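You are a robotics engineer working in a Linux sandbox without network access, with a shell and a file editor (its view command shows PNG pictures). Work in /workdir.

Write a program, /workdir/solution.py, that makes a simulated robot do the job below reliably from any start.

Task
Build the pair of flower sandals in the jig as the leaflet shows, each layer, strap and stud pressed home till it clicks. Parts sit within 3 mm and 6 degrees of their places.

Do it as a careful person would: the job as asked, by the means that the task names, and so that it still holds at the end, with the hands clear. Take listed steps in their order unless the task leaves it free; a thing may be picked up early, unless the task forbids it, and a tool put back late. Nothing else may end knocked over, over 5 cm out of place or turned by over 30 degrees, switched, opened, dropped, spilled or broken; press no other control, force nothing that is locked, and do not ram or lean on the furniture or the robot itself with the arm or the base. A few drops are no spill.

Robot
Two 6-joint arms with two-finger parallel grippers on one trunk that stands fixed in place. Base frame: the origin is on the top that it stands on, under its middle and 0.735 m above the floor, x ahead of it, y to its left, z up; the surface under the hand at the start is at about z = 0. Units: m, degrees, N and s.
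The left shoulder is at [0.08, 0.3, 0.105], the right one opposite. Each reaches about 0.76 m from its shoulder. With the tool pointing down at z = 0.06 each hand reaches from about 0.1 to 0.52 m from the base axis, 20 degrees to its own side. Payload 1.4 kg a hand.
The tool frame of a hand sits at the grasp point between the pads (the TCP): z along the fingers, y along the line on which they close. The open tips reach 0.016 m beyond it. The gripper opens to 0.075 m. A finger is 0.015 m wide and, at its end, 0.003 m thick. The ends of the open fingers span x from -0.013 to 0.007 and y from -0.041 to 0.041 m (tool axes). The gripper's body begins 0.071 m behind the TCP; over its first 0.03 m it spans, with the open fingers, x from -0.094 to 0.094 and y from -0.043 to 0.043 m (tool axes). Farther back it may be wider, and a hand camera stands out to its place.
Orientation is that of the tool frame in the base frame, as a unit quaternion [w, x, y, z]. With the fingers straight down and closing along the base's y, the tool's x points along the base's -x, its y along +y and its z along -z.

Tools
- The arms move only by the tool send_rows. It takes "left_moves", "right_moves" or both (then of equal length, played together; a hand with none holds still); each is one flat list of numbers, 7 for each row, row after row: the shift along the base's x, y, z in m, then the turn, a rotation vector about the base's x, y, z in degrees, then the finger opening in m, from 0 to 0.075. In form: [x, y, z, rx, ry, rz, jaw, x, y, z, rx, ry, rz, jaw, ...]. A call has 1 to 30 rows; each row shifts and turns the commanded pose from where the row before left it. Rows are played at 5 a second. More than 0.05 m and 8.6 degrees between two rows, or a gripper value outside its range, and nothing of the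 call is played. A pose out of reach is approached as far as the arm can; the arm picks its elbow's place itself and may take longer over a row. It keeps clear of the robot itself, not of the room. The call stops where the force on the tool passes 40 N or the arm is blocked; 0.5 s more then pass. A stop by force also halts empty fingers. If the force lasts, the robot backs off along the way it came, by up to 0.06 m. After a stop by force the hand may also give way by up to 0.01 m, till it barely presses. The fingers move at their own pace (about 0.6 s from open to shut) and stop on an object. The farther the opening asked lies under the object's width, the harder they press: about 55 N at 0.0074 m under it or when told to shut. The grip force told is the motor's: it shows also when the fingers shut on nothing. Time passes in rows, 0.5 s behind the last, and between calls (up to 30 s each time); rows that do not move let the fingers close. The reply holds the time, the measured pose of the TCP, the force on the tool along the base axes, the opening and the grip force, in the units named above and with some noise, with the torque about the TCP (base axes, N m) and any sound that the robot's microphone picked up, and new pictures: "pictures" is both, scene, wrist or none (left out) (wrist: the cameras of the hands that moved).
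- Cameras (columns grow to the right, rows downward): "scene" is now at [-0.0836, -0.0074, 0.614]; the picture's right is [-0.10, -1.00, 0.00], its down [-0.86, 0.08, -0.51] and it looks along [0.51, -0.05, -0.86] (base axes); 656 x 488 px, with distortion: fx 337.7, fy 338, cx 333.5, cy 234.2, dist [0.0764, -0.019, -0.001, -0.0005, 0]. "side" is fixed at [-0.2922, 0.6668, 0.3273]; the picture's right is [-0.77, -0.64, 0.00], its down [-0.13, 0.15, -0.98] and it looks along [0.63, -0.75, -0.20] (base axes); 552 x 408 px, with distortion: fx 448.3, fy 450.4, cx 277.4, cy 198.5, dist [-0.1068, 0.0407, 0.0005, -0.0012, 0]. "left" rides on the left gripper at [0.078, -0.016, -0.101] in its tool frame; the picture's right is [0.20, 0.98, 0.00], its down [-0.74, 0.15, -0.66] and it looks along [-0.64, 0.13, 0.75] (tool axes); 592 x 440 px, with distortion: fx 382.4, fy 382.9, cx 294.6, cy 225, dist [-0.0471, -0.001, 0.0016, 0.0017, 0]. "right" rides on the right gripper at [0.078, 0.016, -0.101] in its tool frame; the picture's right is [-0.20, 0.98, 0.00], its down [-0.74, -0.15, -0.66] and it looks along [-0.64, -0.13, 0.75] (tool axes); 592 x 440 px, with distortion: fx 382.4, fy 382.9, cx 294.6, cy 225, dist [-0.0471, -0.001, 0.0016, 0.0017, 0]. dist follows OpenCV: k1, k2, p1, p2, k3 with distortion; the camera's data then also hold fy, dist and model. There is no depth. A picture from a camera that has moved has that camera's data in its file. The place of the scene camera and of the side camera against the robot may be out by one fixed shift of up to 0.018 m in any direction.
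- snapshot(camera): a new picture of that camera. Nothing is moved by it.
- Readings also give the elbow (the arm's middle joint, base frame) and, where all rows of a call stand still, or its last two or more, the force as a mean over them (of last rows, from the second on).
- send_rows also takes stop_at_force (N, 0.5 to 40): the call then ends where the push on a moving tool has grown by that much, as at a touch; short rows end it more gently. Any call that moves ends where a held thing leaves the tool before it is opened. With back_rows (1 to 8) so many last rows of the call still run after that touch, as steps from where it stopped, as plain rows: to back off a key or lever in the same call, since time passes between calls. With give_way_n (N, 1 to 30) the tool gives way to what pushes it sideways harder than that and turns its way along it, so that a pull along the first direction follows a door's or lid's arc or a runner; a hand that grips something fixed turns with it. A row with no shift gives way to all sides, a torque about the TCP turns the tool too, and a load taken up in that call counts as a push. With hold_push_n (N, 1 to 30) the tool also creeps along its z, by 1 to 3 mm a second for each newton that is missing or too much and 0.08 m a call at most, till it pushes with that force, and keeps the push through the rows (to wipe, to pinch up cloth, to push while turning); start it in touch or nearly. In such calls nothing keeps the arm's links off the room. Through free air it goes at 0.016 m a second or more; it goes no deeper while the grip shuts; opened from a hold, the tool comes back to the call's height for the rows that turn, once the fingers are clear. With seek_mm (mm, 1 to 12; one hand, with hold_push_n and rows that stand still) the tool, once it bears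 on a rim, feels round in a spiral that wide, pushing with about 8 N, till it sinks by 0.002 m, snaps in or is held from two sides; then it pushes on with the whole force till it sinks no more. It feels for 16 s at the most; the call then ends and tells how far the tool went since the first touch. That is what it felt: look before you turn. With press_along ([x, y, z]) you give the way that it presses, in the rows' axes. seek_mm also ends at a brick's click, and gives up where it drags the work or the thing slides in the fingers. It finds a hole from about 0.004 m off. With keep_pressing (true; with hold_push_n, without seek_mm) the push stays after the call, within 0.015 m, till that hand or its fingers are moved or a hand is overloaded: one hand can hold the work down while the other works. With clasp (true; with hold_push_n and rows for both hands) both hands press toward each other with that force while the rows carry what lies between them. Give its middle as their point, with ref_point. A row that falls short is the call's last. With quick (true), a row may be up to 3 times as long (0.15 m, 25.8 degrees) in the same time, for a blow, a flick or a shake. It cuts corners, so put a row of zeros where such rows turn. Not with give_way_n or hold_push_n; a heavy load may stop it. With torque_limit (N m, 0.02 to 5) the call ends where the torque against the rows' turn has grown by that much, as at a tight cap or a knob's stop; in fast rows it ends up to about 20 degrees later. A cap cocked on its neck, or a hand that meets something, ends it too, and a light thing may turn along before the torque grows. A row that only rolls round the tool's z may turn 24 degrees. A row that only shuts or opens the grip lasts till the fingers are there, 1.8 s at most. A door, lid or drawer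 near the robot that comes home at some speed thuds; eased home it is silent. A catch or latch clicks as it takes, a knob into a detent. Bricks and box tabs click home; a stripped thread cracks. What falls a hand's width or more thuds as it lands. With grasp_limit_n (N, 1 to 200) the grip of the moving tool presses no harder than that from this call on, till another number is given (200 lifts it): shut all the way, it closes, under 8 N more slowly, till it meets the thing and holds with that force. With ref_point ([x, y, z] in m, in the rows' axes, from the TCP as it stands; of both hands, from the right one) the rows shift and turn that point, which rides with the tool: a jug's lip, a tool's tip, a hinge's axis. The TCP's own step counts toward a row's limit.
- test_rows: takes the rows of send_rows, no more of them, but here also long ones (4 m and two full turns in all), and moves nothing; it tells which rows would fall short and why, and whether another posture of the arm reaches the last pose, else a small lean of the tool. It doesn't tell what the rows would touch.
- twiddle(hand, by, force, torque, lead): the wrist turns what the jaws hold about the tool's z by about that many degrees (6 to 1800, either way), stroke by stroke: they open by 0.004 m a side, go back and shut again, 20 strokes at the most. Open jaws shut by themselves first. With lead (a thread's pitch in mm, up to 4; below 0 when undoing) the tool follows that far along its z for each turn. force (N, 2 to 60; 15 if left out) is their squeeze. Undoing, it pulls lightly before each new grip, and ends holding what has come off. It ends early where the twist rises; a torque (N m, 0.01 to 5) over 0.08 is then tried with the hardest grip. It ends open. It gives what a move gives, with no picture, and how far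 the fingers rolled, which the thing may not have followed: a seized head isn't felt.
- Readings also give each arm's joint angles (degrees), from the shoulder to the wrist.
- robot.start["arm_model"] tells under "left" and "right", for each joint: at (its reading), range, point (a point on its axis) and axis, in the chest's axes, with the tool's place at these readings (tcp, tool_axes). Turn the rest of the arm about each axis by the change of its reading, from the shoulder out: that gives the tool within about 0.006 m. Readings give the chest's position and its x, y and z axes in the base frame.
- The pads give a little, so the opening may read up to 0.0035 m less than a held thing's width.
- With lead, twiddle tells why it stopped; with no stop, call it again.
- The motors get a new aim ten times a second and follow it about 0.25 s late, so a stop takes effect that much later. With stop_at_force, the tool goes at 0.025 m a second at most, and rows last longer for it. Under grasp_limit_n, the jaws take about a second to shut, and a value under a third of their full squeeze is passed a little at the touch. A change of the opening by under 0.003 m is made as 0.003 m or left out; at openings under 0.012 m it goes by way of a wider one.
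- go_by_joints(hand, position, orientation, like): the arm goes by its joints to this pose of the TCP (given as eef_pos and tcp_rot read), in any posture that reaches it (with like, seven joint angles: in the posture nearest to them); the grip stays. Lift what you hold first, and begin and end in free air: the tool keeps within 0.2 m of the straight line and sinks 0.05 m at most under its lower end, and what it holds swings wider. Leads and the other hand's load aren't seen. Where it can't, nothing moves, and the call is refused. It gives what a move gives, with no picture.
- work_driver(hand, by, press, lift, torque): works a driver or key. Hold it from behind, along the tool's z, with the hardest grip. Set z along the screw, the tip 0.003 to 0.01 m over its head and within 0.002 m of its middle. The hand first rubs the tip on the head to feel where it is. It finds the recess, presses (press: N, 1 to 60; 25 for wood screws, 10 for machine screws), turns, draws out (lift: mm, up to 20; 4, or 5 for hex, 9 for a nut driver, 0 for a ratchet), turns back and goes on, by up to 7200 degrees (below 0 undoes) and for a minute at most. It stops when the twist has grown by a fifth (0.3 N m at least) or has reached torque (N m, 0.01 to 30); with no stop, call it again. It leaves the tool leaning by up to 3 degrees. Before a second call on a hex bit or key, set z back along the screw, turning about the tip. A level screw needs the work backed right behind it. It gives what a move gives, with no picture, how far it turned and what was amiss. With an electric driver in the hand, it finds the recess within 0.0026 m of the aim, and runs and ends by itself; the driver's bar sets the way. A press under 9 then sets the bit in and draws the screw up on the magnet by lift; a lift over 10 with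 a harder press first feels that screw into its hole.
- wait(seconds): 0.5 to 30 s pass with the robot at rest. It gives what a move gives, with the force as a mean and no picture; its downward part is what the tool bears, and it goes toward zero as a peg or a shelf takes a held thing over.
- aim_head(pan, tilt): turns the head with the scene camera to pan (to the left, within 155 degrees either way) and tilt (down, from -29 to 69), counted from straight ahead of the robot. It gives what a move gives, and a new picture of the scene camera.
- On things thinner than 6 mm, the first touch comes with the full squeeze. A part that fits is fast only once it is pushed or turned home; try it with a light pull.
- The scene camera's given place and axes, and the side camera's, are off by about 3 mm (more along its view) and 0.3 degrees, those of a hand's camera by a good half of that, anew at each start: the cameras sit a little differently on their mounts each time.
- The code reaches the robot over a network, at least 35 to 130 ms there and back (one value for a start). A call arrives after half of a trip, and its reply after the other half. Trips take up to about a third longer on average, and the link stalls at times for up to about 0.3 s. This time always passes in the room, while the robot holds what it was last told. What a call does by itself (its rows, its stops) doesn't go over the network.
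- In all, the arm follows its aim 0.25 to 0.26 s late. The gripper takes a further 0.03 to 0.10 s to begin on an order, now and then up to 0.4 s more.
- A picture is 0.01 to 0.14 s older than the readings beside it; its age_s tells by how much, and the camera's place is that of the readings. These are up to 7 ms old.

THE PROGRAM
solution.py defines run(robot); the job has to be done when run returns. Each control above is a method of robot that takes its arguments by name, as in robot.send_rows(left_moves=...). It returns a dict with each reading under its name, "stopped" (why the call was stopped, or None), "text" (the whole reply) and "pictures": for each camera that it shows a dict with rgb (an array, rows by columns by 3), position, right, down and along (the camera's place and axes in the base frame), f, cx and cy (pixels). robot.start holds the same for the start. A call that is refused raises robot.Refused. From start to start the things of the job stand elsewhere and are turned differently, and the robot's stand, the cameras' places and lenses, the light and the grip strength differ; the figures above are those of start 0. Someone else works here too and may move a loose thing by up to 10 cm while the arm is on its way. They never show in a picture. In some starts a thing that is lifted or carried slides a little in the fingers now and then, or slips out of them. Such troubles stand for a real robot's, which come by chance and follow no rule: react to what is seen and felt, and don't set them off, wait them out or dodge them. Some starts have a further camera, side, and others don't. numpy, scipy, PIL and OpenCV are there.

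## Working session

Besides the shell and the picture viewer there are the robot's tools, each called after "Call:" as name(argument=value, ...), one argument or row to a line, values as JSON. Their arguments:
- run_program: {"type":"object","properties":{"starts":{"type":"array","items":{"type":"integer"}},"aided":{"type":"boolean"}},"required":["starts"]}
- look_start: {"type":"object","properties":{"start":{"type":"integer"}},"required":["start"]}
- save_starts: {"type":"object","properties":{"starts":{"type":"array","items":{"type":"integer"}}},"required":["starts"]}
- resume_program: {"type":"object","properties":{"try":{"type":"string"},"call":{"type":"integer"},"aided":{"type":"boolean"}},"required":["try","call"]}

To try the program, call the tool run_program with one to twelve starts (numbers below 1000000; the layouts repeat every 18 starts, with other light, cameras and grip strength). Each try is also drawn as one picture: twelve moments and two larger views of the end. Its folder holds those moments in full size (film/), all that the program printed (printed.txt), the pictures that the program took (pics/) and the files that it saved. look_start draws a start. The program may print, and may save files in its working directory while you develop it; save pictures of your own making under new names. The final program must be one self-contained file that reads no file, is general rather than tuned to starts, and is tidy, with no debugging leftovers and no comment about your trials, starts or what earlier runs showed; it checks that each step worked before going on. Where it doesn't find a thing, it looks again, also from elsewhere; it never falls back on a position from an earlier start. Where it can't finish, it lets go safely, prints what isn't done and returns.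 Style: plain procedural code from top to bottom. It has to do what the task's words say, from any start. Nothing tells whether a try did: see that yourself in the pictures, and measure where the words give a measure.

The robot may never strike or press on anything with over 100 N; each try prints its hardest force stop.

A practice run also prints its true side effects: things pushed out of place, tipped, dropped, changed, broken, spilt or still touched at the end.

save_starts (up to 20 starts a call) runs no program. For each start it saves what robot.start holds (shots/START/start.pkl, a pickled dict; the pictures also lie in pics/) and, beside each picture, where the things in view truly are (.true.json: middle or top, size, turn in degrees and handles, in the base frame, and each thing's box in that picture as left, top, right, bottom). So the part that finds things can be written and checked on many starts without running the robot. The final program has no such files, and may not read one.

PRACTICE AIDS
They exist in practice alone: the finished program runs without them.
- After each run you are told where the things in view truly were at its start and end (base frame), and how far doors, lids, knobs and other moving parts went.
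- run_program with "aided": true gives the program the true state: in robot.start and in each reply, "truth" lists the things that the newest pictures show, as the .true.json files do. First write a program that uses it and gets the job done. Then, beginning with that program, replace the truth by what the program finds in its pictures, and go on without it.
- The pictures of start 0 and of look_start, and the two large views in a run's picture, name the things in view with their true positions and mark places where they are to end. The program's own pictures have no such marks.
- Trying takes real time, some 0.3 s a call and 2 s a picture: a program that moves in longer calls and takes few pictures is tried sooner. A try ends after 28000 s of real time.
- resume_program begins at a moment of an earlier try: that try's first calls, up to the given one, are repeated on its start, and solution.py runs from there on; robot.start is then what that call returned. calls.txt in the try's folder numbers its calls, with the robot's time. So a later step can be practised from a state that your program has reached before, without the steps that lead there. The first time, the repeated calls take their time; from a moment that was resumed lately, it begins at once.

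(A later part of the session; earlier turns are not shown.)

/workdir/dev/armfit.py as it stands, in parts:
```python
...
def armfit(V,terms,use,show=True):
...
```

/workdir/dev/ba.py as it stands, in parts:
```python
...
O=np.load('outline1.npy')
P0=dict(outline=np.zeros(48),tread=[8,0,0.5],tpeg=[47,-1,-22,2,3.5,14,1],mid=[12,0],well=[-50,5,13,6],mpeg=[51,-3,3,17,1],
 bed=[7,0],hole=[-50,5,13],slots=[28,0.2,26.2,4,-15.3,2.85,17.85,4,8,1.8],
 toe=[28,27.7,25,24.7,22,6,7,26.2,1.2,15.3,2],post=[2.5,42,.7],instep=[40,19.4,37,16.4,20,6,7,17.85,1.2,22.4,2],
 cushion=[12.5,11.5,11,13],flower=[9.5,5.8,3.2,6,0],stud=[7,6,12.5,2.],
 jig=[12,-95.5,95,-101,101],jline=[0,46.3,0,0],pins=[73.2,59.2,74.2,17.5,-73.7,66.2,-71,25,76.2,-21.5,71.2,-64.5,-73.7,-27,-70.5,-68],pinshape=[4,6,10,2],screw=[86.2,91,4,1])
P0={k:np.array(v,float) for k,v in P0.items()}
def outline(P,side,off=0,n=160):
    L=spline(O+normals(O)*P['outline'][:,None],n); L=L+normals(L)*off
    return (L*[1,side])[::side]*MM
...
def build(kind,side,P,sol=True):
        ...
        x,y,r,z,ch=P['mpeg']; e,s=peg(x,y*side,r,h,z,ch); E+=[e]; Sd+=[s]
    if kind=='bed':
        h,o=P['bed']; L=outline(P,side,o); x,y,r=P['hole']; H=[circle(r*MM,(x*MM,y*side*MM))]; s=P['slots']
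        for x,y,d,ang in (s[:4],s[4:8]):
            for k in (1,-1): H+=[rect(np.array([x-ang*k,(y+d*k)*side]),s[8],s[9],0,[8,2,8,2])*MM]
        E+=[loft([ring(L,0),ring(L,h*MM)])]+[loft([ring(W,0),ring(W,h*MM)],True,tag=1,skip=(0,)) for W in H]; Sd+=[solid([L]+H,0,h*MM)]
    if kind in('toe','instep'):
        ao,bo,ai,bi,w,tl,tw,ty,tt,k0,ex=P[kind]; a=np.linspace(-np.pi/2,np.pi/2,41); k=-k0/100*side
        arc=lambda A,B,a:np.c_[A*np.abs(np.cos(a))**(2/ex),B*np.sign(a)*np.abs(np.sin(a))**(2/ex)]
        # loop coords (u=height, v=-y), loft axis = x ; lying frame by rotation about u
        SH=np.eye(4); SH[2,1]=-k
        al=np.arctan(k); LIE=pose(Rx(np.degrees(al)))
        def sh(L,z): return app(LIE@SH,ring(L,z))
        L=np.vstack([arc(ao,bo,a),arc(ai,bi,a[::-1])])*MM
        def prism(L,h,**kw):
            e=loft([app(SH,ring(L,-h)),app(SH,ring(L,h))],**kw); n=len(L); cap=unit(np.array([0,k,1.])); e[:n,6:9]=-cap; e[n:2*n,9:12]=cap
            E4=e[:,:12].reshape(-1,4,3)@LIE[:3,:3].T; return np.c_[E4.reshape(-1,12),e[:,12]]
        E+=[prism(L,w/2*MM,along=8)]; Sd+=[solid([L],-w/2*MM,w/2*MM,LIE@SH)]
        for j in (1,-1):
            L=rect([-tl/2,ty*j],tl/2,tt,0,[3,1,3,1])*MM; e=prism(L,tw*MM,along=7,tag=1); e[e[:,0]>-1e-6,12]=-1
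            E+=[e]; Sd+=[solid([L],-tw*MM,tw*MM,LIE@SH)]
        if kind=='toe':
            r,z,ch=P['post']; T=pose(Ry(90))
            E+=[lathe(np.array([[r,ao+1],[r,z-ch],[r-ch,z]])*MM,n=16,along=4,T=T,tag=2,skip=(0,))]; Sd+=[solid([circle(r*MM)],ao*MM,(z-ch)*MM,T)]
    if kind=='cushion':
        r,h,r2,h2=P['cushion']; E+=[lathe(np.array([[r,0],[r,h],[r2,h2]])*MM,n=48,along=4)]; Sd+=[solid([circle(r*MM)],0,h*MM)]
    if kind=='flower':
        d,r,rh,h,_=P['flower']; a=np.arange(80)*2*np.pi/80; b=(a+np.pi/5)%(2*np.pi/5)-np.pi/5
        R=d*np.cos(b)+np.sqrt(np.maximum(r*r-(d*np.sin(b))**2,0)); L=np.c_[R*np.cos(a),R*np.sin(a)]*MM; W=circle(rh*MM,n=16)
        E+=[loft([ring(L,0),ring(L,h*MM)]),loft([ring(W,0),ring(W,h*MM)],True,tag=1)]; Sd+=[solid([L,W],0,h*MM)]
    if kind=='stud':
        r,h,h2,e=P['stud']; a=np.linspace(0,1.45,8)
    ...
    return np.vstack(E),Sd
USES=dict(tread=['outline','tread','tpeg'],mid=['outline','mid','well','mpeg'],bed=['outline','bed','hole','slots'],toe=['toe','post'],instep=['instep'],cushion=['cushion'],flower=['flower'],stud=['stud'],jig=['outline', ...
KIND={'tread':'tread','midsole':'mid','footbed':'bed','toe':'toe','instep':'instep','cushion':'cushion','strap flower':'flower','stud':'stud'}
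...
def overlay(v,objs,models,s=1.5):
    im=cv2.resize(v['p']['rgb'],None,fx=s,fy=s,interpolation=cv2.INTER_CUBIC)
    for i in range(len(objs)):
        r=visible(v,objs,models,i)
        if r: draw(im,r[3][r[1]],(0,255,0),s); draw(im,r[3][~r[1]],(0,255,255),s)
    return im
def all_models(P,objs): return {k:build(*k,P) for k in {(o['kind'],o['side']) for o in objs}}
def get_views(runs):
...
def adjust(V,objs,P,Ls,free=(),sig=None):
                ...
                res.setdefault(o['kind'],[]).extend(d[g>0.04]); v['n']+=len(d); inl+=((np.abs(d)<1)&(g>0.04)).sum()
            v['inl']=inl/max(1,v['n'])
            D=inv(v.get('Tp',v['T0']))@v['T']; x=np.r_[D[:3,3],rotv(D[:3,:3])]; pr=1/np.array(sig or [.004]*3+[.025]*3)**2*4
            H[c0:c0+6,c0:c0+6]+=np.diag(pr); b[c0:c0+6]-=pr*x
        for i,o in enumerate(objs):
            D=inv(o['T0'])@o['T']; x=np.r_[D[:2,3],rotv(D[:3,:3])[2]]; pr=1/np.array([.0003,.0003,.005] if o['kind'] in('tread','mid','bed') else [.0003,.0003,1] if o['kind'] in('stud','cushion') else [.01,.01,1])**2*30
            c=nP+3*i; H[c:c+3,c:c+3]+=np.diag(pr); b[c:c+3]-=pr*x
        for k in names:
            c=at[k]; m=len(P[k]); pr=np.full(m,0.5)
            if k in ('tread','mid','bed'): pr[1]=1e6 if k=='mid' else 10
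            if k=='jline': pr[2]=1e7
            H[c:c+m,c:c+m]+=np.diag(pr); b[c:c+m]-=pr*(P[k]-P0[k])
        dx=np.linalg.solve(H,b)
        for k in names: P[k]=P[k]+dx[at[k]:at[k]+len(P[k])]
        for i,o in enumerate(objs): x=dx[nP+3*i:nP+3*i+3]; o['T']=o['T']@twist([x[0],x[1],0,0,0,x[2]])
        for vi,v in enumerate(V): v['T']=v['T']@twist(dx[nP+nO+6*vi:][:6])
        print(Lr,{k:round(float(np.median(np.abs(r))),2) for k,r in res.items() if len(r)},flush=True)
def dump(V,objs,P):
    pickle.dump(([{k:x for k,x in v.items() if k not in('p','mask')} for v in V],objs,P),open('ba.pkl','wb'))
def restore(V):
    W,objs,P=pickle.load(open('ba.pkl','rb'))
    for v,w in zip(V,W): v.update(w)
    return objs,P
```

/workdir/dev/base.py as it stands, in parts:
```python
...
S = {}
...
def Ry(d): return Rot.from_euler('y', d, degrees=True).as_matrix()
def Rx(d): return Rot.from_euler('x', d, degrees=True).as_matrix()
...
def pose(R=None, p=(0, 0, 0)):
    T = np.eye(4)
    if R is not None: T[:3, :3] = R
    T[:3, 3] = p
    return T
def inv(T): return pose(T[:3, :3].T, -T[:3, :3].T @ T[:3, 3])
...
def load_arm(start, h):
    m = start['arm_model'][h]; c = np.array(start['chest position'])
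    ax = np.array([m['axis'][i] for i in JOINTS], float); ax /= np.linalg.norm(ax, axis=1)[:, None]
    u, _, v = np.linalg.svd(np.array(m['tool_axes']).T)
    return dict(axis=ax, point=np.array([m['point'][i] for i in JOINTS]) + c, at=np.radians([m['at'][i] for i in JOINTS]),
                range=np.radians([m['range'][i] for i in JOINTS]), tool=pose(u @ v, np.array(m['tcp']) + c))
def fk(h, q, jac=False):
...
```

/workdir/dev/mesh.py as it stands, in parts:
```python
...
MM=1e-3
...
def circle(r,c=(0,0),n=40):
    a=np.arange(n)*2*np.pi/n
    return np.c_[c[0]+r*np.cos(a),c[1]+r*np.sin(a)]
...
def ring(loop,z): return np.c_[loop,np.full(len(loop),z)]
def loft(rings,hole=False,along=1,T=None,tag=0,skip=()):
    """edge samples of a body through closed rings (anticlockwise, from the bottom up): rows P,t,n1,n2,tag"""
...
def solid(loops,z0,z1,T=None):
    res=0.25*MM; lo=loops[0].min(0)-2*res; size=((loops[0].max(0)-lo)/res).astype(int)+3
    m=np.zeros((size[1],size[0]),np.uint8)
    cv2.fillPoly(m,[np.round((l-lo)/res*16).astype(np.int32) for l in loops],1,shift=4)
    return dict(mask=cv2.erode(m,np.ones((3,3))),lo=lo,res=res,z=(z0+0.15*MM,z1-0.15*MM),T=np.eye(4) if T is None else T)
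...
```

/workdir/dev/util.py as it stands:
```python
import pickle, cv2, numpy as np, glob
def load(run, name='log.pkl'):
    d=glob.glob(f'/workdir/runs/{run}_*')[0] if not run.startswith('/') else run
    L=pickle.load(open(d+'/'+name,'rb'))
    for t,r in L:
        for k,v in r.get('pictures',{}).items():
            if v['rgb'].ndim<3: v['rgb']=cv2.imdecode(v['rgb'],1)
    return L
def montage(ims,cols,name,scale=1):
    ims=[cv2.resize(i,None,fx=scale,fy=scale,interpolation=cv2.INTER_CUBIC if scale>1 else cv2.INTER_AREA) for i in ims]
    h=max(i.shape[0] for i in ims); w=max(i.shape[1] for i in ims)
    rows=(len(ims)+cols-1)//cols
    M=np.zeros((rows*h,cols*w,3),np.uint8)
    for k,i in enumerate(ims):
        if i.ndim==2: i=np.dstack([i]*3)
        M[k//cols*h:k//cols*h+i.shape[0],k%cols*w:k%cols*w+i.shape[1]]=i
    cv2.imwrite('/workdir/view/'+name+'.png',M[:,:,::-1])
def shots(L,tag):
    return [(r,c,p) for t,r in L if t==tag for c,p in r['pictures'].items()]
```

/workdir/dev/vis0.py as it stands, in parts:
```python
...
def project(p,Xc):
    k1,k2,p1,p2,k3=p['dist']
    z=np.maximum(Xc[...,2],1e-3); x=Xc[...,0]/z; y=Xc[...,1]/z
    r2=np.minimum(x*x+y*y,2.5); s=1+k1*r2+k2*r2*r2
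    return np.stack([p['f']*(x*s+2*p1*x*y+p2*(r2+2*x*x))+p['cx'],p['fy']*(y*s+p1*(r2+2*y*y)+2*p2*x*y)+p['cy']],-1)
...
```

View /workdir/view/a.png

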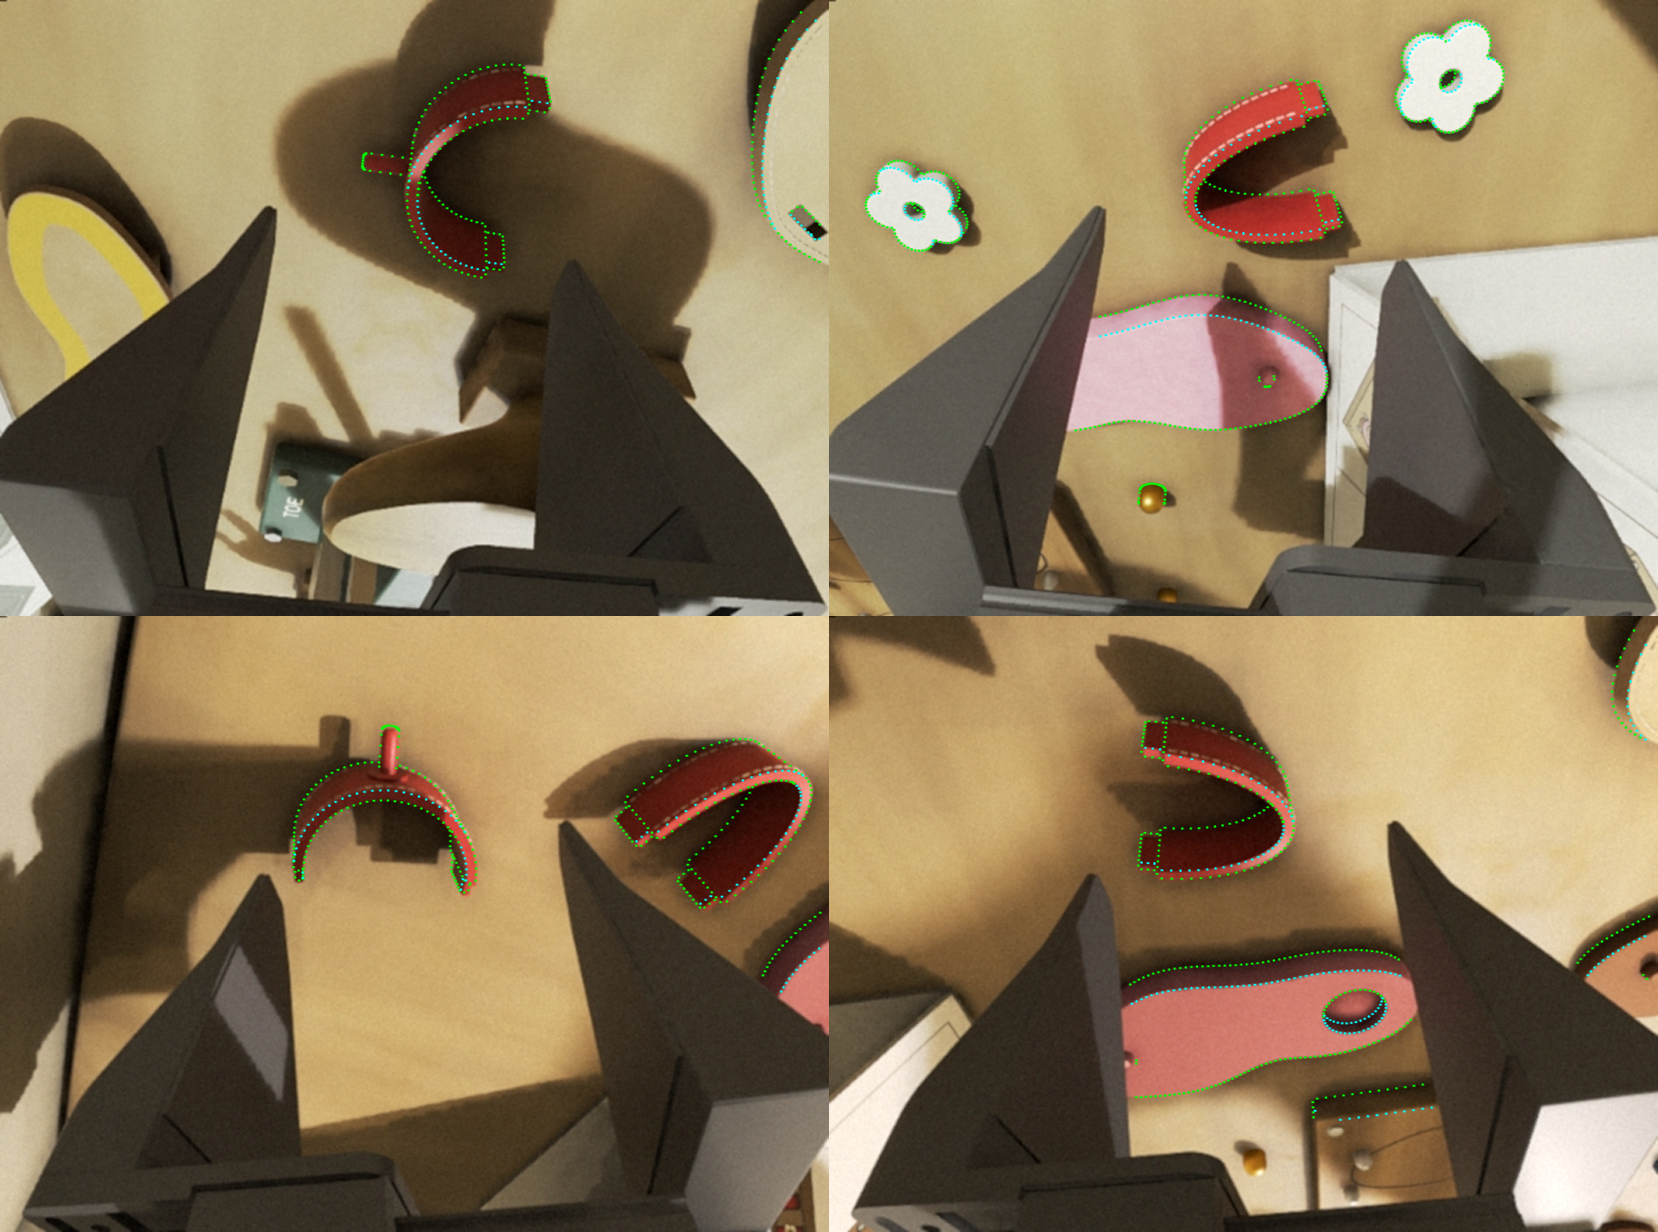

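```bash
cd /workdir/dev; python - <<'E'
s=open('ba.py').read()
s=s.replace("al=np.arctan(k); LIE=pose(Rx(np.degrees(al)))","dz,pit,dal,tap,ei=P[kind+'x']; al=np.arctan(k); LIE=pose(Ry(pit)@Rx(np.degrees(al)+dal*side),[0,0,dz*MM])")
s=s.replace("e=loft([app(SH,ring(L,-h)),app(SH,ring(L,h))],**kw)","h=h-np.maximum(L[:,0],0)/ao*tap; e=loft([app(SH,np.c_[L,-h]),app(SH,np.c_[L,h])],**kw)")
s=s.replace("arc=lambda A,B,a:","arc=lambda A,B,a,ex:").replace("arc(ao,bo,a),arc(ai,bi,a[::-1])","arc(ao,bo,a,ex),arc(ai,bi,a[::-1],ei)")
s=s.replace("n=16,along=4,T=T,tag=2,skip=(0,))]; Sd+=[solid([circle(r*MM)],ao*MM,(z-ch)*MM,T)]","n=16,along=4,T=LIE@T,tag=2,skip=(0,))]; Sd+=[solid([circle(r*MM)],ao*MM,(z-ch)*MM,LIE@T)]")
s=s.replace("toe=['toe','post'],instep=['instep']","toe=['toe','post','toex'],instep=['instep','instepx']").replace("P0=dict(outline","P0=dict(toex=[0,0,0,0,2],instepx=[0,0,0,0,2],outline")
s=s.replace("pr=np.full(m,0.5)","pr=np.full(m,0.5 if k[:3] not in('toe','ins') else 30)")
open('ba.py','w').write(s)
E
cat > ba7.py <<'E'
from armfit import *
V,truth=get_views(['003','004']); objs,P=restore(V)
for k in P0: P.setdefault(k,P0[k].copy())
terms=['sag','base','tool']
adjust(V,objs,P,[4,4,3,3,3,2.5,2.5,2,2,2],free=['toe','post','toex','instep','instepx','slots','hole','bed','well','mpeg','tpeg','mid','tread'],sig=[.001]*3+[.004]*3)
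armfit(V,terms,lambda v:v['inl']>0.5 and v['n']>100)
for k in P: print(k,P[k])
models=all_models(P,objs)
ims=[]
for i,name in ((4,'left toe'),(0,'left toe'),(59,'right toe'),(62,'right toe'),(7,'left instep'),(8,'left instep'),(63,'right instep'),(67,'right instep')):
    o=[o for o in objs if name in o['name']][0]; v=V[i]; u=project(v['p'],app(inv(v['T'])@o['T'],np.array([.017,0,0])))*2.5
    im=cv2.copyMakeBorder(overlay(v,objs,models,2.5),200,200,200,200,0); ims.append(im[int(u[1])-20:int(u[1])+420,int(u[0]):int(u[0])+400])
montage(ims,4,'a')
dump(V,objs,P)
E
time python ba7.py
```

```text
4 {'flower': 0.29, 'mid': 0.27, 'bed': 0.27, 'toe': 0.75, 'instep': 0.7, 'stud': 0.26, 'tread': 0.38, 'cushion': 0.3, 'jig': 0.2}
4 {'flower': 0.29, 'mid': 0.26, 'bed': 0.23, 'toe': 0.67, 'instep': 0.59, 'stud': 0.26, 'tread': 0.31, 'cushion': 0.3, 'jig': 0.2}
3 {'flower': 0.28, 'mid': 0.25, 'bed': 0.22, 'toe': 0.54, 'instep': 0.5, 'stud': 0.26, 'tread': 0.29, 'cushion': 0.3, 'jig': 0.19}
3 {'flower': 0.28, 'mid': 0.25, 'bed': 0.22, 'toe': 0.52, 'instep': 0.48, 'stud': 0.26, 'tread': 0.29, 'cushion': 0.29, 'jig': 0.19}
3 {'flower': 0.28, 'mid': 0.25, 'bed': 0.22, 'toe': 0.51, 'instep': 0.47, 'stud': 0.26, 'tread': 0.29, 'cushion': 0.3, 'jig': 0.19}
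2.5 {'flower': 0.27, 'mid': 0.24, 'bed': 0.21, 'toe': 0.47, 'instep': 0.44, 'stud': 0.26, 'tread': 0.28, 'cushion': 0.29, 'jig': 0.19}
2.5 {'flower': 0.28, 'mid': 0.24, 'bed': 0.21, 'toe': 0.48, 'instep': 0.44, 'stud': 0.26, 'tread': 0.28, 'cushion': 0.29, 'jig': 0.19}
2 {'flower': 0.27, 'mid': 0.23, 'bed': 0.2, 'toe': 0.44, 'instep': 0.41, 'stud': 0.26, 'tread': 0.28, 'cushion': 0.29, 'jig': 0.18}
2 {'flower': 0.27, 'mid': 0.23, 'bed': 0.21, 'toe': 0.44, 'instep': 0.41, 'stud': 0.27, 'tread': 0.28, 'cushion': 0.29, 'jig': 0.18}
2 {'flower': 0.27, 'mid': 0.23, 'bed': 0.21, 'toe': 0.44, 'instep': 0.42, 'stud': 0.27, 'tread': 0.28, 'cushion': 0.29, 'jig': 0.18}
   left 120 1.79 [0.71 0.59 0.26 0.05 0.06 0.15] o0 0.62 o1 0.79 o2 -0.09 o3 -1.77 o4 2.65 o5 -0.84 k1 0.03 k2 -0.08 k3 0.68 k4 0.95 t0 -0.70 t1 -0.05 t2 0.79 r0 -0.10 r1 -0.18 p0 -8.84 p1 -3.65 p2 0.84 w0 -0.13 w1 -0.94
   right 69 1.62 [0.41 0.58 0.25 0.07 0.07 0.12] o0 0.58 o1 0.84 o2 0.36 o3 4.31 o4 1.85 o5 -2.64 k1 0.02 k2 -0.04 k3 0.78 k4 0.50 t0 -1.06 t1 0.11 t2 -0.03 r0 0.04 r1 -0.03 p0 20.20 p1 2.67 p2 -2.72 w0 0.45 w1 -1.02
outline [-0.54 -0.46 -0.52 -0.34 -0.21 -0.13 -0.01  0.09  0.16  0.23  0.    0.   -0.14 -0.1  -0.08 -0.05  0.02  0.02  0.05  0.06  0.1   0.12  0.3   0.37  0.48  0.61  0.73  0.76  0.79  0.79  0.83  0.81  0.8
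  0.73  0.64  0.63  0.58  0.64  0.67  0.74  0.74  0.67  0.6   0.53  0.39  0.21 -0.08 -0.31]
tread [ 7.6  -0.35  0.5 ]
tpeg [ 46.89  -0.11 -21.07   1.43   2.97  12.72   0.56]
mid [12.35 -0.  ]
well [-48.04   0.58  13.36   6.67]
mpeg [51.93 -0.64  3.01 15.21  0.4 ]
bed [6.95 0.15]
hole [-48.08   0.44  13.1 ]
slots [ 28.04   0.28  26.15   4.09 -15.02   2.88  17.87   4.07   8.04   1.91]
toe [28.45 27.6  25.3  24.62 22.16  6.05  7.17 26.13  1.27 15.01  1.96]
post [ 2.47 41.34  1.22]
instep [39.9  19.34 36.72 16.43 20.09  5.79  7.12 17.77  1.19 21.84  2.02]
cushion [12.3  11.1  10.38 12.96]
flower [9.36 6.5  3.21 5.47 0.  ]
stud [ 6.92  6.55 12.19  1.89]
jig [ 14.02 -95.04  94.6  -99.26  99.76]
jline [ 0.05 45.56 -0.   -0.67]
pins [ 72.8   60.19  73.54  18.26 -72.11  65.91 -70.87  25.24  75.55 -20.36  70.49 -62.49 -72.1  -26.31 -70.87 -67.02]
pinshape [4.54 5.58 9.03 1.99]
screw [85.25 90.26  3.96  1.49]
toex [-0.22  0.16  0.24 -0.07  1.97]
instepx [ 0.   -0.21  0.78 -0.05  1.92]
real	0m28.845s
user	0m28.352s
sys	0m0.670s
```

View /workdir/view/a.png

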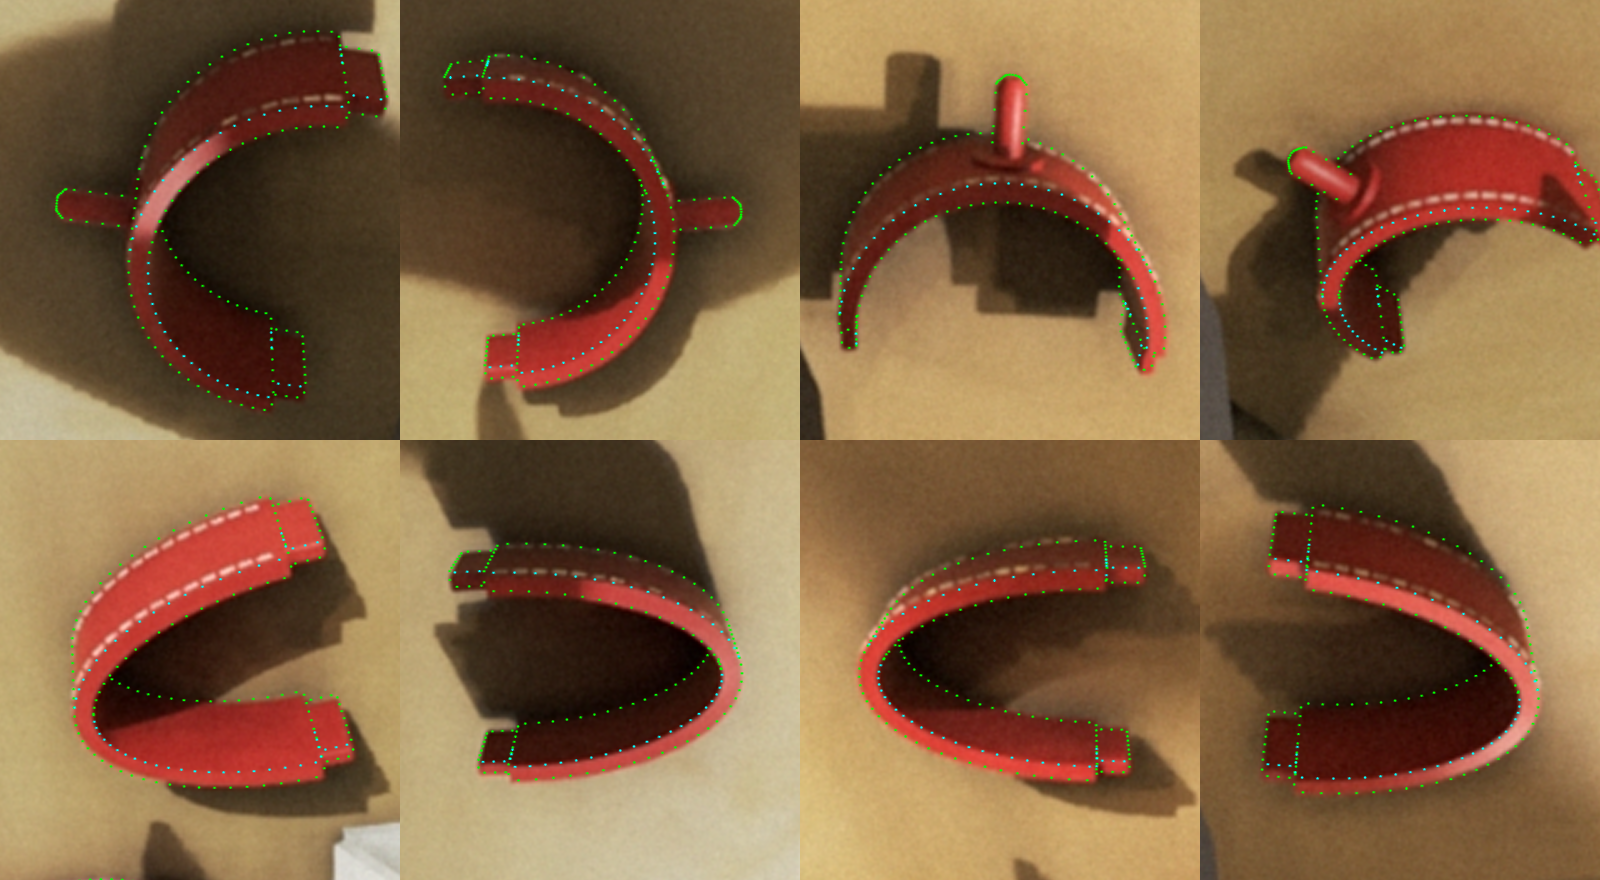

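```bash
cd /workdir/dev; cat > t.py <<'E'
from ba import *
np.set_printoptions(precision=4,suppress=True,linewidth=200)
for st in (0,2,7):
  s=pickle.load(open(f'../shots/{st}/start.pkl','rb'))
  if st==0: print(s['arm_model']['left']); print([k for k in s])
  S['arm']={h:load_arm(s,h) for h in ('left','right')}
  for h in ('left','right'):
    q=np.radians([0,0,0,0,90,0]); T,J,pt=fk(h,q,True); print(st,h,np.degrees(S['arm'][h]['range']).ravel()); print(np.c_[J[3:].T,pt]); print(T[:3])
    if st: break
objs,P=pickle.load(open('ba.pkl','rb'))[1:]
print(objs[-1]['T'])
for s in (1,-1):
    L=outline(P,s,0,800)/MM+[0,45.56*s]
    print([round(np.linalg.norm(L-c,axis=1).min(),2) for c in P['pins'].reshape(2,4,2)[(1-s)//2]])
L=outline(P,1,0,800)/MM
for x in range(-70,71,5): print(x,[round(float(L[m][np.abs(L[m][:,0]-x).argmin(),1]),1) for m in (L[:,1]>-3,L[:,1]<-3)],end='; ')
E
python t.py
```

```text
{'at': [0.26, 24.68, 0.0, 74.69, 80.71, 89.9, 0.43], 'range': [[-148.0, 173.0], [-88.0, 118.0], [0.0, 0.0], [2.0, 175.0], [-88.0, 88.0], [2.0, 178.0], [-118.0, 118.0]], 'point': [[0.06, 0.3, -0.0409], [0.08, 0.2999, 0.0], [0.08, 0.2999, 0.0], [0.1902, 0.2994, 0.2399], [0.4417, 0.2982, 0.2593], [0.4811, 0.2981, 0.1852], [0.4416, 0.2982, 0.15]], 'axis': [[0.0, 0.0, -1.0], [0.0046, 1.0, 0.0], [0.0, 0.0, 0.0], [0.0046, 1.0, 0.0], [0.0046, 1.0, 0.0], [1.0, -0.0046, -0.0013], [0.0013, 0.0018, 1.0]], 'slides': [False, False, False, False, False, False, False], 'tcp': [0.3974, 0.2978, 0.019], 'tool_axes': [[-1.0, -0.0028, 0.0014], [-0.0028, 1.0, -0.0018], [-0.0013, -0.0018, -1.0]]}
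['stopped', 'text', 'clock', 'left_eef_pos', 'left_tcp_rot', 'left_ft_force', 'left_moment', 'left_grip_width', 'left_finger_force', 'left_joint angles', 'left_elbow', 'right_eef_pos', 'right_tcp_rot', 'right_ft_force', 'right_moment', 'right_grip_width', 'right_finger_force', 'right_joint angles', 'right_elbow', 'chest position', 'chest axes', 'head pan, tilt', 'pictures', 'arm_model']
0 left [-148.  173.  -88.  118.    2.  175.  -88.   88.    2.  178. -118.  118.]
[[ 0.      0.     -1.      0.0598  0.2999  0.0643]
 [ 0.0001  1.      0.      0.0798  0.2999  0.1052]
 [ 0.0001  1.     -0.      0.0798  0.2999  0.3692]
 [ 0.0001  1.      0.      0.0197  0.2999  0.6142]
 [-1.      0.0001 -0.0001 -0.0198  0.2999  0.6882]
 [ 0.0001  0.0001 -1.      0.0196  0.2999  0.7235]]
[[ 1.     -0.     -0.0001  0.0636]
 [ 0.      1.     -0.0001  0.2999]
 [ 0.0001  0.0001  1.      0.8546]]
0 right [-148.  173.  -88.  118.    2.  175.  -88.   88.    2.  178. -118.  118.]
[[ 0.      0.      1.      0.0598 -0.3001  0.0643]
 [ 0.      1.      0.      0.0798 -0.3001  0.1052]
 [ 0.      1.     -0.      0.0798 -0.3001  0.3692]
 [ 0.      1.      0.      0.0198 -0.3     0.6142]
 [ 1.     -0.     -0.0001 -0.0198 -0.3001  0.6883]
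 [ 0.     -0.0001  1.      0.0197 -0.3001  0.7235]]
[[ 1.      0.      0.      0.0638]
 [-0.      1.     -0.0001 -0.3001]
 [-0.      0.0001  1.      0.8546]]
2 left [-148.  173.  -88.  118.    2.  175.  -88.   88.    2.  178. -118.  118.]
[[ 0.      0.     -1.      0.0601  0.3002  0.0641]
 [-0.0001  1.      0.      0.0801  0.3002  0.105 ]
 [-0.0001  1.     -0.      0.0801  0.3001  0.369 ]
 [-0.0001  1.     -0.      0.0201  0.3001  0.614 ]
 [-1.     -0.0001  0.     -0.0195  0.3002  0.688 ]
 [-0.     -0.     -1.      0.0201  0.3001  0.7233]]
[[ 1.     -0.0002 -0.      0.0641]
 [ 0.0002  1.      0.      0.3002]
 [ 0.     -0.      1.      0.8543]]
7 left [-148.  173.  -88.  118.    2.  175.  -88.   88.    2.  178. -118.  118.]
[[ 0.      0.     -1.      0.06    0.2999  0.0641]
 [-0.0001  1.      0.      0.08    0.2999  0.105 ]
 [-0.0001  1.     -0.      0.08    0.2999  0.3691]
 [-0.0001  1.     -0.      0.02    0.2998  0.614 ]
 [-1.     -0.0001  0.0001 -0.0194  0.2999  0.688 ]
 [-0.      0.0001 -1.      0.02    0.2999  0.7233]]
[[ 1.     -0.      0.      0.064 ]
 [ 0.      1.     -0.0001  0.2999]
 [-0.      0.0001  1.      0.8543]]
[[ 1.     -0.0012  0.      0.3049]
 [ 0.0012  1.      0.     -0.0403]
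 [ 0.      0.      1.      0.    ]
 [ 0.      0.      0.      1.    ]]
[np.float64(5.53), np.float64(5.73), np.float64(5.52), np.float64(5.52)]
[np.float64(5.68), np.float64(5.48), np.float64(5.5), np.float64(5.57)]
-70 [14.7, -13.6]; -65 [18.8, -17.8]; -60 [21.6, -20.4]; -55 [23.4, -22.3]; -50 [24.9, -23.6]; -45 [25.9, -24.5]; -40 [26.6, -24.9]; -35 [27.0, -24.8]; -30 [27.3, -24.3]; -25 [27.3, -23.4]; -20 [27.3, -22.4]; -15 [27.5, -21.6]; -10 [27.9, -21.7]; -5 [28.7, -22.7]; 0 [29.8, -24.2]; 5 [30.9, -26.2]; 10 [32.0, -28.3]; 15 [32.9, -30.3]; 20 [33.6, -31.7]; 25 [33.8, -32.7]; 30 [33.4, -33.1]; 35 [32.3, -33.0]; 40 [30.5, -32.7]; 45 [28.2, -32.1]; 50 [25.5, -31.3]; 55 [22.3, -30.2]; 60 [18.5, -28.6]; 65 [14.5, -26.4]; 70 [9.5, -22.9]; 
```

View /workdir/start0/pics/000_side.png

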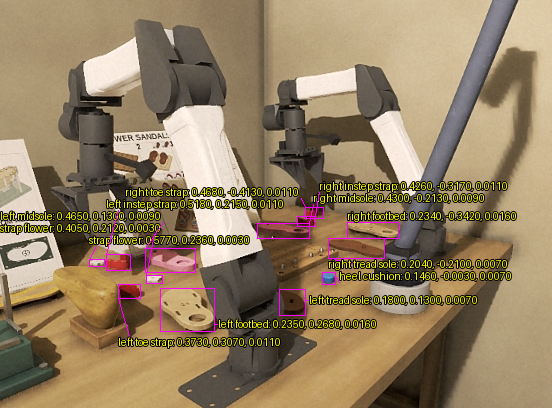

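```bash
cd /workdir/dev; cat > k0.py <<'E'
import pickle
import cv2
import numpy as np
from scipy.spatial.transform import Rotation

MM = 1e-3
HANDS = {'left': 1, 'right': -1}
S = {}

def unit(v): return v / np.maximum(np.linalg.norm(v, axis=-1, keepdims=True), 1e-12)
def shift(x=0.0, y=0.0, z=0.0):
    x, y, z = np.broadcast_arrays(x, y, z)
    T = np.tile(np.eye(4), x.shape + (1, 1))
    T[..., :3, 3] = np.stack([x, y, z], -1)
    return T
def turn(axis, degrees):
    a = np.radians(degrees)
    i, j = {'x': (1, 2), 'y': (2, 0), 'z': (0, 1)}[axis]
    T = np.tile(np.eye(4), np.shape(a) + (1, 1))
    T[..., i, i] = T[..., j, j] = np.cos(a)
    T[..., j, i], T[..., i, j] = np.sin(a), -np.sin(a)
    return T
def twist(x):
    T = shift(*x[:3])
    T[:3, :3] = cv2.Rodrigues(np.array(x[3:], float))[0]
    return T
def untwist(T): return np.r_[T[:3, 3], Rotation.from_matrix(T[:3, :3]).as_rotvec()]
inv = np.linalg.inv
def carry(T, X): return X @ np.swapaxes(T[..., :3, :3], -1, -2) + T[..., None, :3, 3]
DOWN = turn('y', 180)
SHOULDER, UPPER, FORE, WRIST, TOOL = (0.02, 0.1052), 0.264, (-0.06, 0.245), 0.074, (0.044, 0.1663)
LOW, HIGH = np.array([-140, -88, 2, -88, -88, -118]), np.array([140, 118, 175, 88, 88, 118])
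def links(h, q):
    base = shift(0.06, 0.3 * HANDS[h]) @ turn('z', q[..., 0])
    upper = base @ shift(SHOULDER[0], 0, SHOULDER[1]) @ turn('y', q[..., 1])
    fore = upper @ shift(z=UPPER) @ turn('y', q[..., 2])
    wrist = fore @ shift(FORE[0], 0, FORE[1]) @ turn('y', q[..., 3])
    hand = wrist @ shift(z=WRIST) @ turn('x', q[..., 4])
    return upper, fore, wrist, hand, hand @ turn('z', q[..., 5]) @ shift(TOOL[0], 0, TOOL[1])
def angles(h, T):
    x, z = T[..., :3, 0], T[..., :3, 2]
    w = T[..., :3, 3] - TOOL[0] * x - TOOL[1] * z - [0.06, 0.3 * HANDS[h], 0]
    pan = np.arctan2(w[..., 1], w[..., 0])
    c, s = np.cos(pan), np.sin(pan)
    pitch = np.arctan2(z[..., 0] * c + z[..., 1] * s, z[..., 2]) % (2 * np.pi)
    swing = np.arcsin(np.clip(z[..., 0] * s - z[..., 1] * c, -1, 1))
    e = np.stack([np.cos(pitch) * c, np.cos(pitch) * s, -np.sin(pitch)], -1)
    roll = np.arctan2((x * np.cross(z, e)).sum(-1), (x * e).sum(-1))
    u = np.hypot(w[..., 0], w[..., 1]) - WRIST * np.sin(pitch) - SHOULDER[0]
    v = w[..., 2] - WRIST * np.cos(pitch) - SHOULDER[1]
    length, lean = np.hypot(*FORE), np.arctan2(*FORE)
    reach = (u * u + v * v - UPPER ** 2 - length ** 2) / (2 * UPPER * length)
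    bend = np.arccos(np.clip(reach, -1, 1))
    lift = np.arctan2(u, v) - np.arctan2(length * np.sin(bend), UPPER + length * np.cos(bend))
    q = np.degrees(np.stack([pan, lift, bend - lean, pitch - lift - bend + lean, swing, roll], -1))
    return q, np.minimum(np.minimum(q - LOW, HIGH - q).min(-1), np.degrees(bend) - 12)
def true_pose(h, q, c=None):
    c = S['cal'][h] if c is None else c
    _, _, wrist, hand, tool = links(h, q)
    mass = carry(tool, np.array([[-0.044, 0, -0.09]]))[..., 0, :]
    q = q + c[:6]
    q[..., 3] += c[6] * 10 * np.cross(mass - wrist[..., :3, 3], wrist[..., :3, 1])[..., 2]
    q[..., 4] += c[7] * 10 * np.cross(mass - hand[..., :3, 3], hand[..., :3, 0])[..., 2]
    foot = shift(0.06, 0.3 * HANDS[h])
    return foot @ shift(*c[8:11] * MM) @ turn('x', c[11]) @ turn('y', c[12]) @ inv(foot) @ links(h, q)[4]
def aim(h, T):
    A = T
    for _ in range(3):
        A = A @ inv(true_pose(h, angles(h, A)[0])) @ T
    return A
def read_pose(h):
    w, x, y, z = S['now'][h + '_tcp_rot']
    T = shift(*S['now'][h + '_eef_pos'])
    T[:3, :3] = Rotation.from_quat([x, y, z, w]).as_matrix()
    return T
def tool(h): return true_pose(h, angles(h, read_pose(h))[0])
E
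cat > t.py <<'E'
import ba
from k0 import *
from scipy.optimize import least_squares
V,objs,P=pickle.load(open('ba.pkl','rb'))
for h in HANDS:
    W=[v for v in V if v['h']==h and v['inl']>.5 and v['n']>200]
    Tt=np.array([v['Tt'] for v in W]); q,m=angles(h,Tt)
    print(np.abs(links(h,q)[4]-Tt).max(), np.round(q[5]-np.degrees(W[5]['q']),1),np.round(q[5],1))
    Tm=np.array([v['T']@inv(v['M']) for v in W])
    def res(c):
        D=inv(true_pose(h,q,c)@shift(*c[13:16]*MM))@Tm
        return np.r_[(D[:,:3,3]*1000).ravel(),(Rotation.from_matrix(D[:,:3,:3]).as_rotvec()*57.3*5).ravel(),c*.1]
    r=least_squares(res,np.zeros(16),loss='soft_l1'); n=len(W)*3
    print(h,np.round(r.x,2).tolist(),1.48*np.median(np.abs(r.fun[:n].reshape(-1,3)),0),1.48*np.median(np.abs(r.fun[n:2*n].reshape(-1,3)),0)/5)
E
python t.py; cat ../runs/004_start0/calls.txt | head -20; python - <<'E'
import sys; sys.path.insert(0,'/workdir/dev')
from util import *
L=load('004'); print(L[10][1]['text']); print(L[-3][1]['text'])
E
```

```text
1.4432899320127035e-15 [ -44.3   -0.     0.1   -0.1 -134.9  127.9] [-22.1  20.4 103.7  66.3 -22.4  64. ]
left [-0.63, 0.99, -0.37, -1.9, -2.72, 0.87, 0.53, 0.6, -8.35, -3.5, 0.93, -0.09, -0.9, -0.59, -0.01, 0.54] [0.56 0.6  0.36] [0.12 0.13 0.15]
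1.4432899320127035e-15 [  0.    0.   -0.   -0.1 -89.9   0. ] [-7.3 30.1 81.4 68.5  0.1 45.6]
right [0.62, 0.99, 0.21, 4.31, 1.92, -2.54, 0.69, 0.4, 21.07, 3.16, -3.0, 0.44, -1.02, -0.88, 0.14, 0.16] [0.51 0.42 0.34] [0.1  0.08 0.14]
1 2.8 s send_rows
2 4.8 s send_rows
3 6.8 s send_rows
4 8.7 s send_rows
5 10.5 s send_rows
6 12.5 s send_rows
7 14.7 s send_rows
8 19.1 s send_rows
9 21.1 s send_rows
10 25.1 s send_rows
11 26.7 s send_rows
12 28.7 s send_rows
13 30.7 s send_rows
14 35.5 s send_rows
15 39.1 s send_rows
16 40.7 s send_rows
17 46.3 s send_rows
18 47.6 s send_rows
19 49.2 s send_rows
20 54.8 s send_rows
clock: 25.1
left_eef_pos: [0.2272, -0.0616, 0.1226]
left_tcp_rot: [0.184, 0.261, 0.947, -0.025]
left_ft_force: [1.9, -3.5, 0.6]
left_moment: [0.06, 0.06, 0.0]
left_grip_width: 0.075
left_finger_force: 0.0
left_joint angles: [67.8, 21.3, 0.0, 79.4, 63.8, 104.9, 34.9]
left_elbow: [0.1039, 0.193, 0.3509]
right_eef_pos: [0.3992, -0.2979, 0.1311]
right_tcp_rot: [0.004, 0.001, 1.0, 0.001]
right_ft_force: [-0.7, -0.5, -1.0]
right_moment: [0.03, -0.01, 0.0]
right_grip_width: 0.075
right_finger_force: 0.0
right_joint angles: [0.3, 24.7, 0.0, 72.9, 81.9, 89.9, 0.4]
right_elbow: [0.1901, -0.2991, 0.345]
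left joints allow a turn about the tool's z of: [160.0, -80.0]
chest position: [-0.0002, -0.0001, 0.1052]
chest axes: [[1.0, 0.0, 0.0], [0.0, 1.0, 0.0], [0.0, 0.0, 1.0]]
head pan, tilt: [-5.6, 59.2]
clock: 281.4
left_eef_pos: [0.3988, 0.2985, 0.1237]
left_tcp_rot: [0.0, -0.003, 1.0, 0.002]
left_ft_force: [1.9, -0.3, 1.2]
left_moment: [0.02, 0.01, 0.03]
left_grip_width: 0.075
left_finger_force: 0.1
left_joint angles: [0.3, 24.9, 0.0, 74.4, 80.7, 90.2, 0.5]
left_elbow: [0.1912, 0.2988, 0.3449]
right_eef_pos: [0.329, -0.0859, 0.0587]
right_tcp_rot: [-0.001, -0.005, 1.0, -0.002]
right_ft_force: [1.1, 0.7, 0.6]
right_moment: [-0.05, 0.05, 0.03]
right_grip_width: 0.075
right_finger_force: 0.0
right_joint angles: [34.5, 25.1, 0.0, 88.9, 66.2, 90.1, 33.9]
right_elbow: [0.1689, -0.2248, 0.3441]
right joints allow a turn about the tool's z of: [80.0, -160.0]
chest position: [-0.0002, -0.0001, 0.1052]
chest axes: [[1.0, 0.0, 0.0], [0.0, 1.0, 0.0], [0.0, 0.0, 1.0]]
head pan, tilt: [-5.6, 59.2]
```

```bash
cd /workdir/dev; cat > x0.py <<'E'
LOG=[]
CAL0={'left':np.array([-0.63, 0.99, -0.37, -1.9, -2.72, 0.87, 0.53, 0.6, -8.35, -3.5, 0.93, -0.09, -0.9]),'right':np.array([0.62, 0.99, 0.21, 4.31, 1.92, -2.54, 0.69, 0.4, 21.07, 3.16, -3.0, 0.44, -1.02])}
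np.set_printoptions(precision=1,suppress=True,linewidth=200)
def init(robot):
    S.update(robot=robot,now=dict(robot.start),cal=CAL0,jaw={h:0.075 for h in HANDS}); LOG.append(('start',robot.start))
def keep(tag,r):
    S['now'].update(r); LOG.append((tag,dict(S['now'],pictures=r.get('pictures',{}),text=r.get('text')))); return r
def save():
    out=[]
    for t,r in LOG:
        r=dict(r); r['pictures']={k:dict(v,rgb=cv2.imencode('.png',v['rgb'])[1]) for k,v in r['pictures'].items()}; out.append((t,r))
    pickle.dump(out,open('log.pkl','wb'))
def extra(r): return [l for l in r['text'].split('\n') if not l.startswith(('left_','right_','chest','head','clock','left joints','right joints','truth'))]
def send(h,rows,tag='move',**kw):
    while rows:
        part,rows=rows[:30],rows[30:]
        r=keep(tag,S['robot'].send_rows(**{h+'_moves':[float(x) for row in part for x in list(row)+[S['jaw'][h]]]},**kw))
        if extra(r): print('   ',len(LOG)-1,tag,extra(r))
        if r['stopped']: break
    return r
def between(A,B,step=.03):
    d=B[:3,3]-A[:3,3]; rv=np.degrees(untwist(B@inv(A))[3:]); n=max(1,int(np.ceil(max(np.linalg.norm(d)/step,np.linalg.norm(rv)/7))))
    return [np.r_[d,rv]/n]*n
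Z=[np.zeros(6)]
def go(h,T,tol=1.0,step=.03,tries=3,**kw):
    for i in range(tries):
        r=send(h,between(read_pose(h),aim(h,T),step)+Z,**kw); e=untwist(inv(T)@tool(h))
        if r['stopped'] or np.linalg.norm(e*[1000,1000,1000,80,80,80])<tol: break
    return e*[1000,1000,1000,57.3,57.3,57.3]
def travel(h,T):
    q0=angles(h,read_pose(h))[0]; q1,m=angles(h,aim(h,T))
    if m<0: print('out of reach',q1)
    n=int(np.abs(q1-q0).max()/6)+1; W=links(h,np.linspace(q0,q1,n+1))[4]
    send(h,[r for A,B in zip(W,W[1:]) for r in between(A,B,.045)]+Z)
def jaw(h,w,**kw):
    S['jaw'][h]=w; return send(h,Z*3,'jaw',**kw)
def snap(c,tag): return keep(tag,S['robot'].snapshot(camera=c))
def state(h,msg): print(msg,'p',tool(h)[:3,3]*1000,'F',S['now'][h+'_ft_force'],'w',S['now'][h+'_grip_width'],S['now'][h+'_finger_force'])
def truth(name,near=None):
    ts=[t for t in S['now']['truth'] if name in t['name']]
    if near is not None: ts.sort(key=lambda t:np.hypot(t['centre'][0]-near[0],t['centre'][1]-near[1]))
    return ts[0]
def tpose(t): return shift(t['centre'][0],t['centre'][1],t['foot_top_z'][0])@turn('z',t['yaw'])
def show(name,near=None):
    t=truth(name,near); print('  truth',t['name'],t['centre'],t['yaw'],t['tilt'],t['foot_top_z'])
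JIG=shift(.3049,-.0403,0)@turn('z',.07)
UP=lambda z:shift(z=z)
E
cat > e5.py <<'E'
def put(h,name,T,G,goal,w,near=None):
    print('==',name)
    jaw(h,w); A=T@G; B=A.copy(); B[2,3]=.10; travel(h,B); snap(h,'pre '+name); go(h,UP(.04)@A); snap(h,'pre '+name); print(go(h,A)); snap(h,'at '+name)
    jaw(h,0,grasp_limit_n=40); state(h,'shut'); go(h,UP(.04)@A,tries=1); snap(h,'held '+name); show(name,A[:2,3]); go(h,B,tries=1)
    A=goal@G; B=A.copy(); B[2,3]=.11; travel(h,B); snap(h,'over '+name); go(h,UP(.025)@A); snap(h,'over '+name); print(go(h,UP(.012)@A,tol=.6)); snap(h,'over '+name); show(name,A[:2,3])
    print('goal z',A[2,3]*1000)
    send(h,[np.array([0,0,-.002,0,0,0])]*10,stop_at_force=6); state(h,'touch')
    for f in (4,8,14,20,28):
        send(h,Z*8,hold_push_n=f); state(h,'push %d'%f)
    snap(h,'pressed '+name); show(name,A[:2,3]); jaw(h,w); go(h,UP(.05)@tool(h),tries=1); snap(h,'after '+name); show(name,A[:2,3])
def run(robot):
    init(robot); h='right'; seat=JIG@shift(0,-.0456,.014)
    try:
        for name,z,tip in (('right tread',0,.0017),('right midsole',.008,.003),('cushion',.014,.008),('right footbed',.020,.0012)):
            if name=='cushion':
                t=truth(name,(.146,0)); put(h,name,shift(*t['centre'][:2])@turn('z',30),UP(.0155+tip)@DOWN,seat@shift(-.048,-.0005,z),.04)
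            else: put(h,name,tpose(truth(name)),shift(-.015,-.003,.0155+tip)@DOWN,seat@UP(z),.07)
    finally: save()
E
cat k0.py x0.py e5.py > ../solution.py
```

```text
(no output)
```

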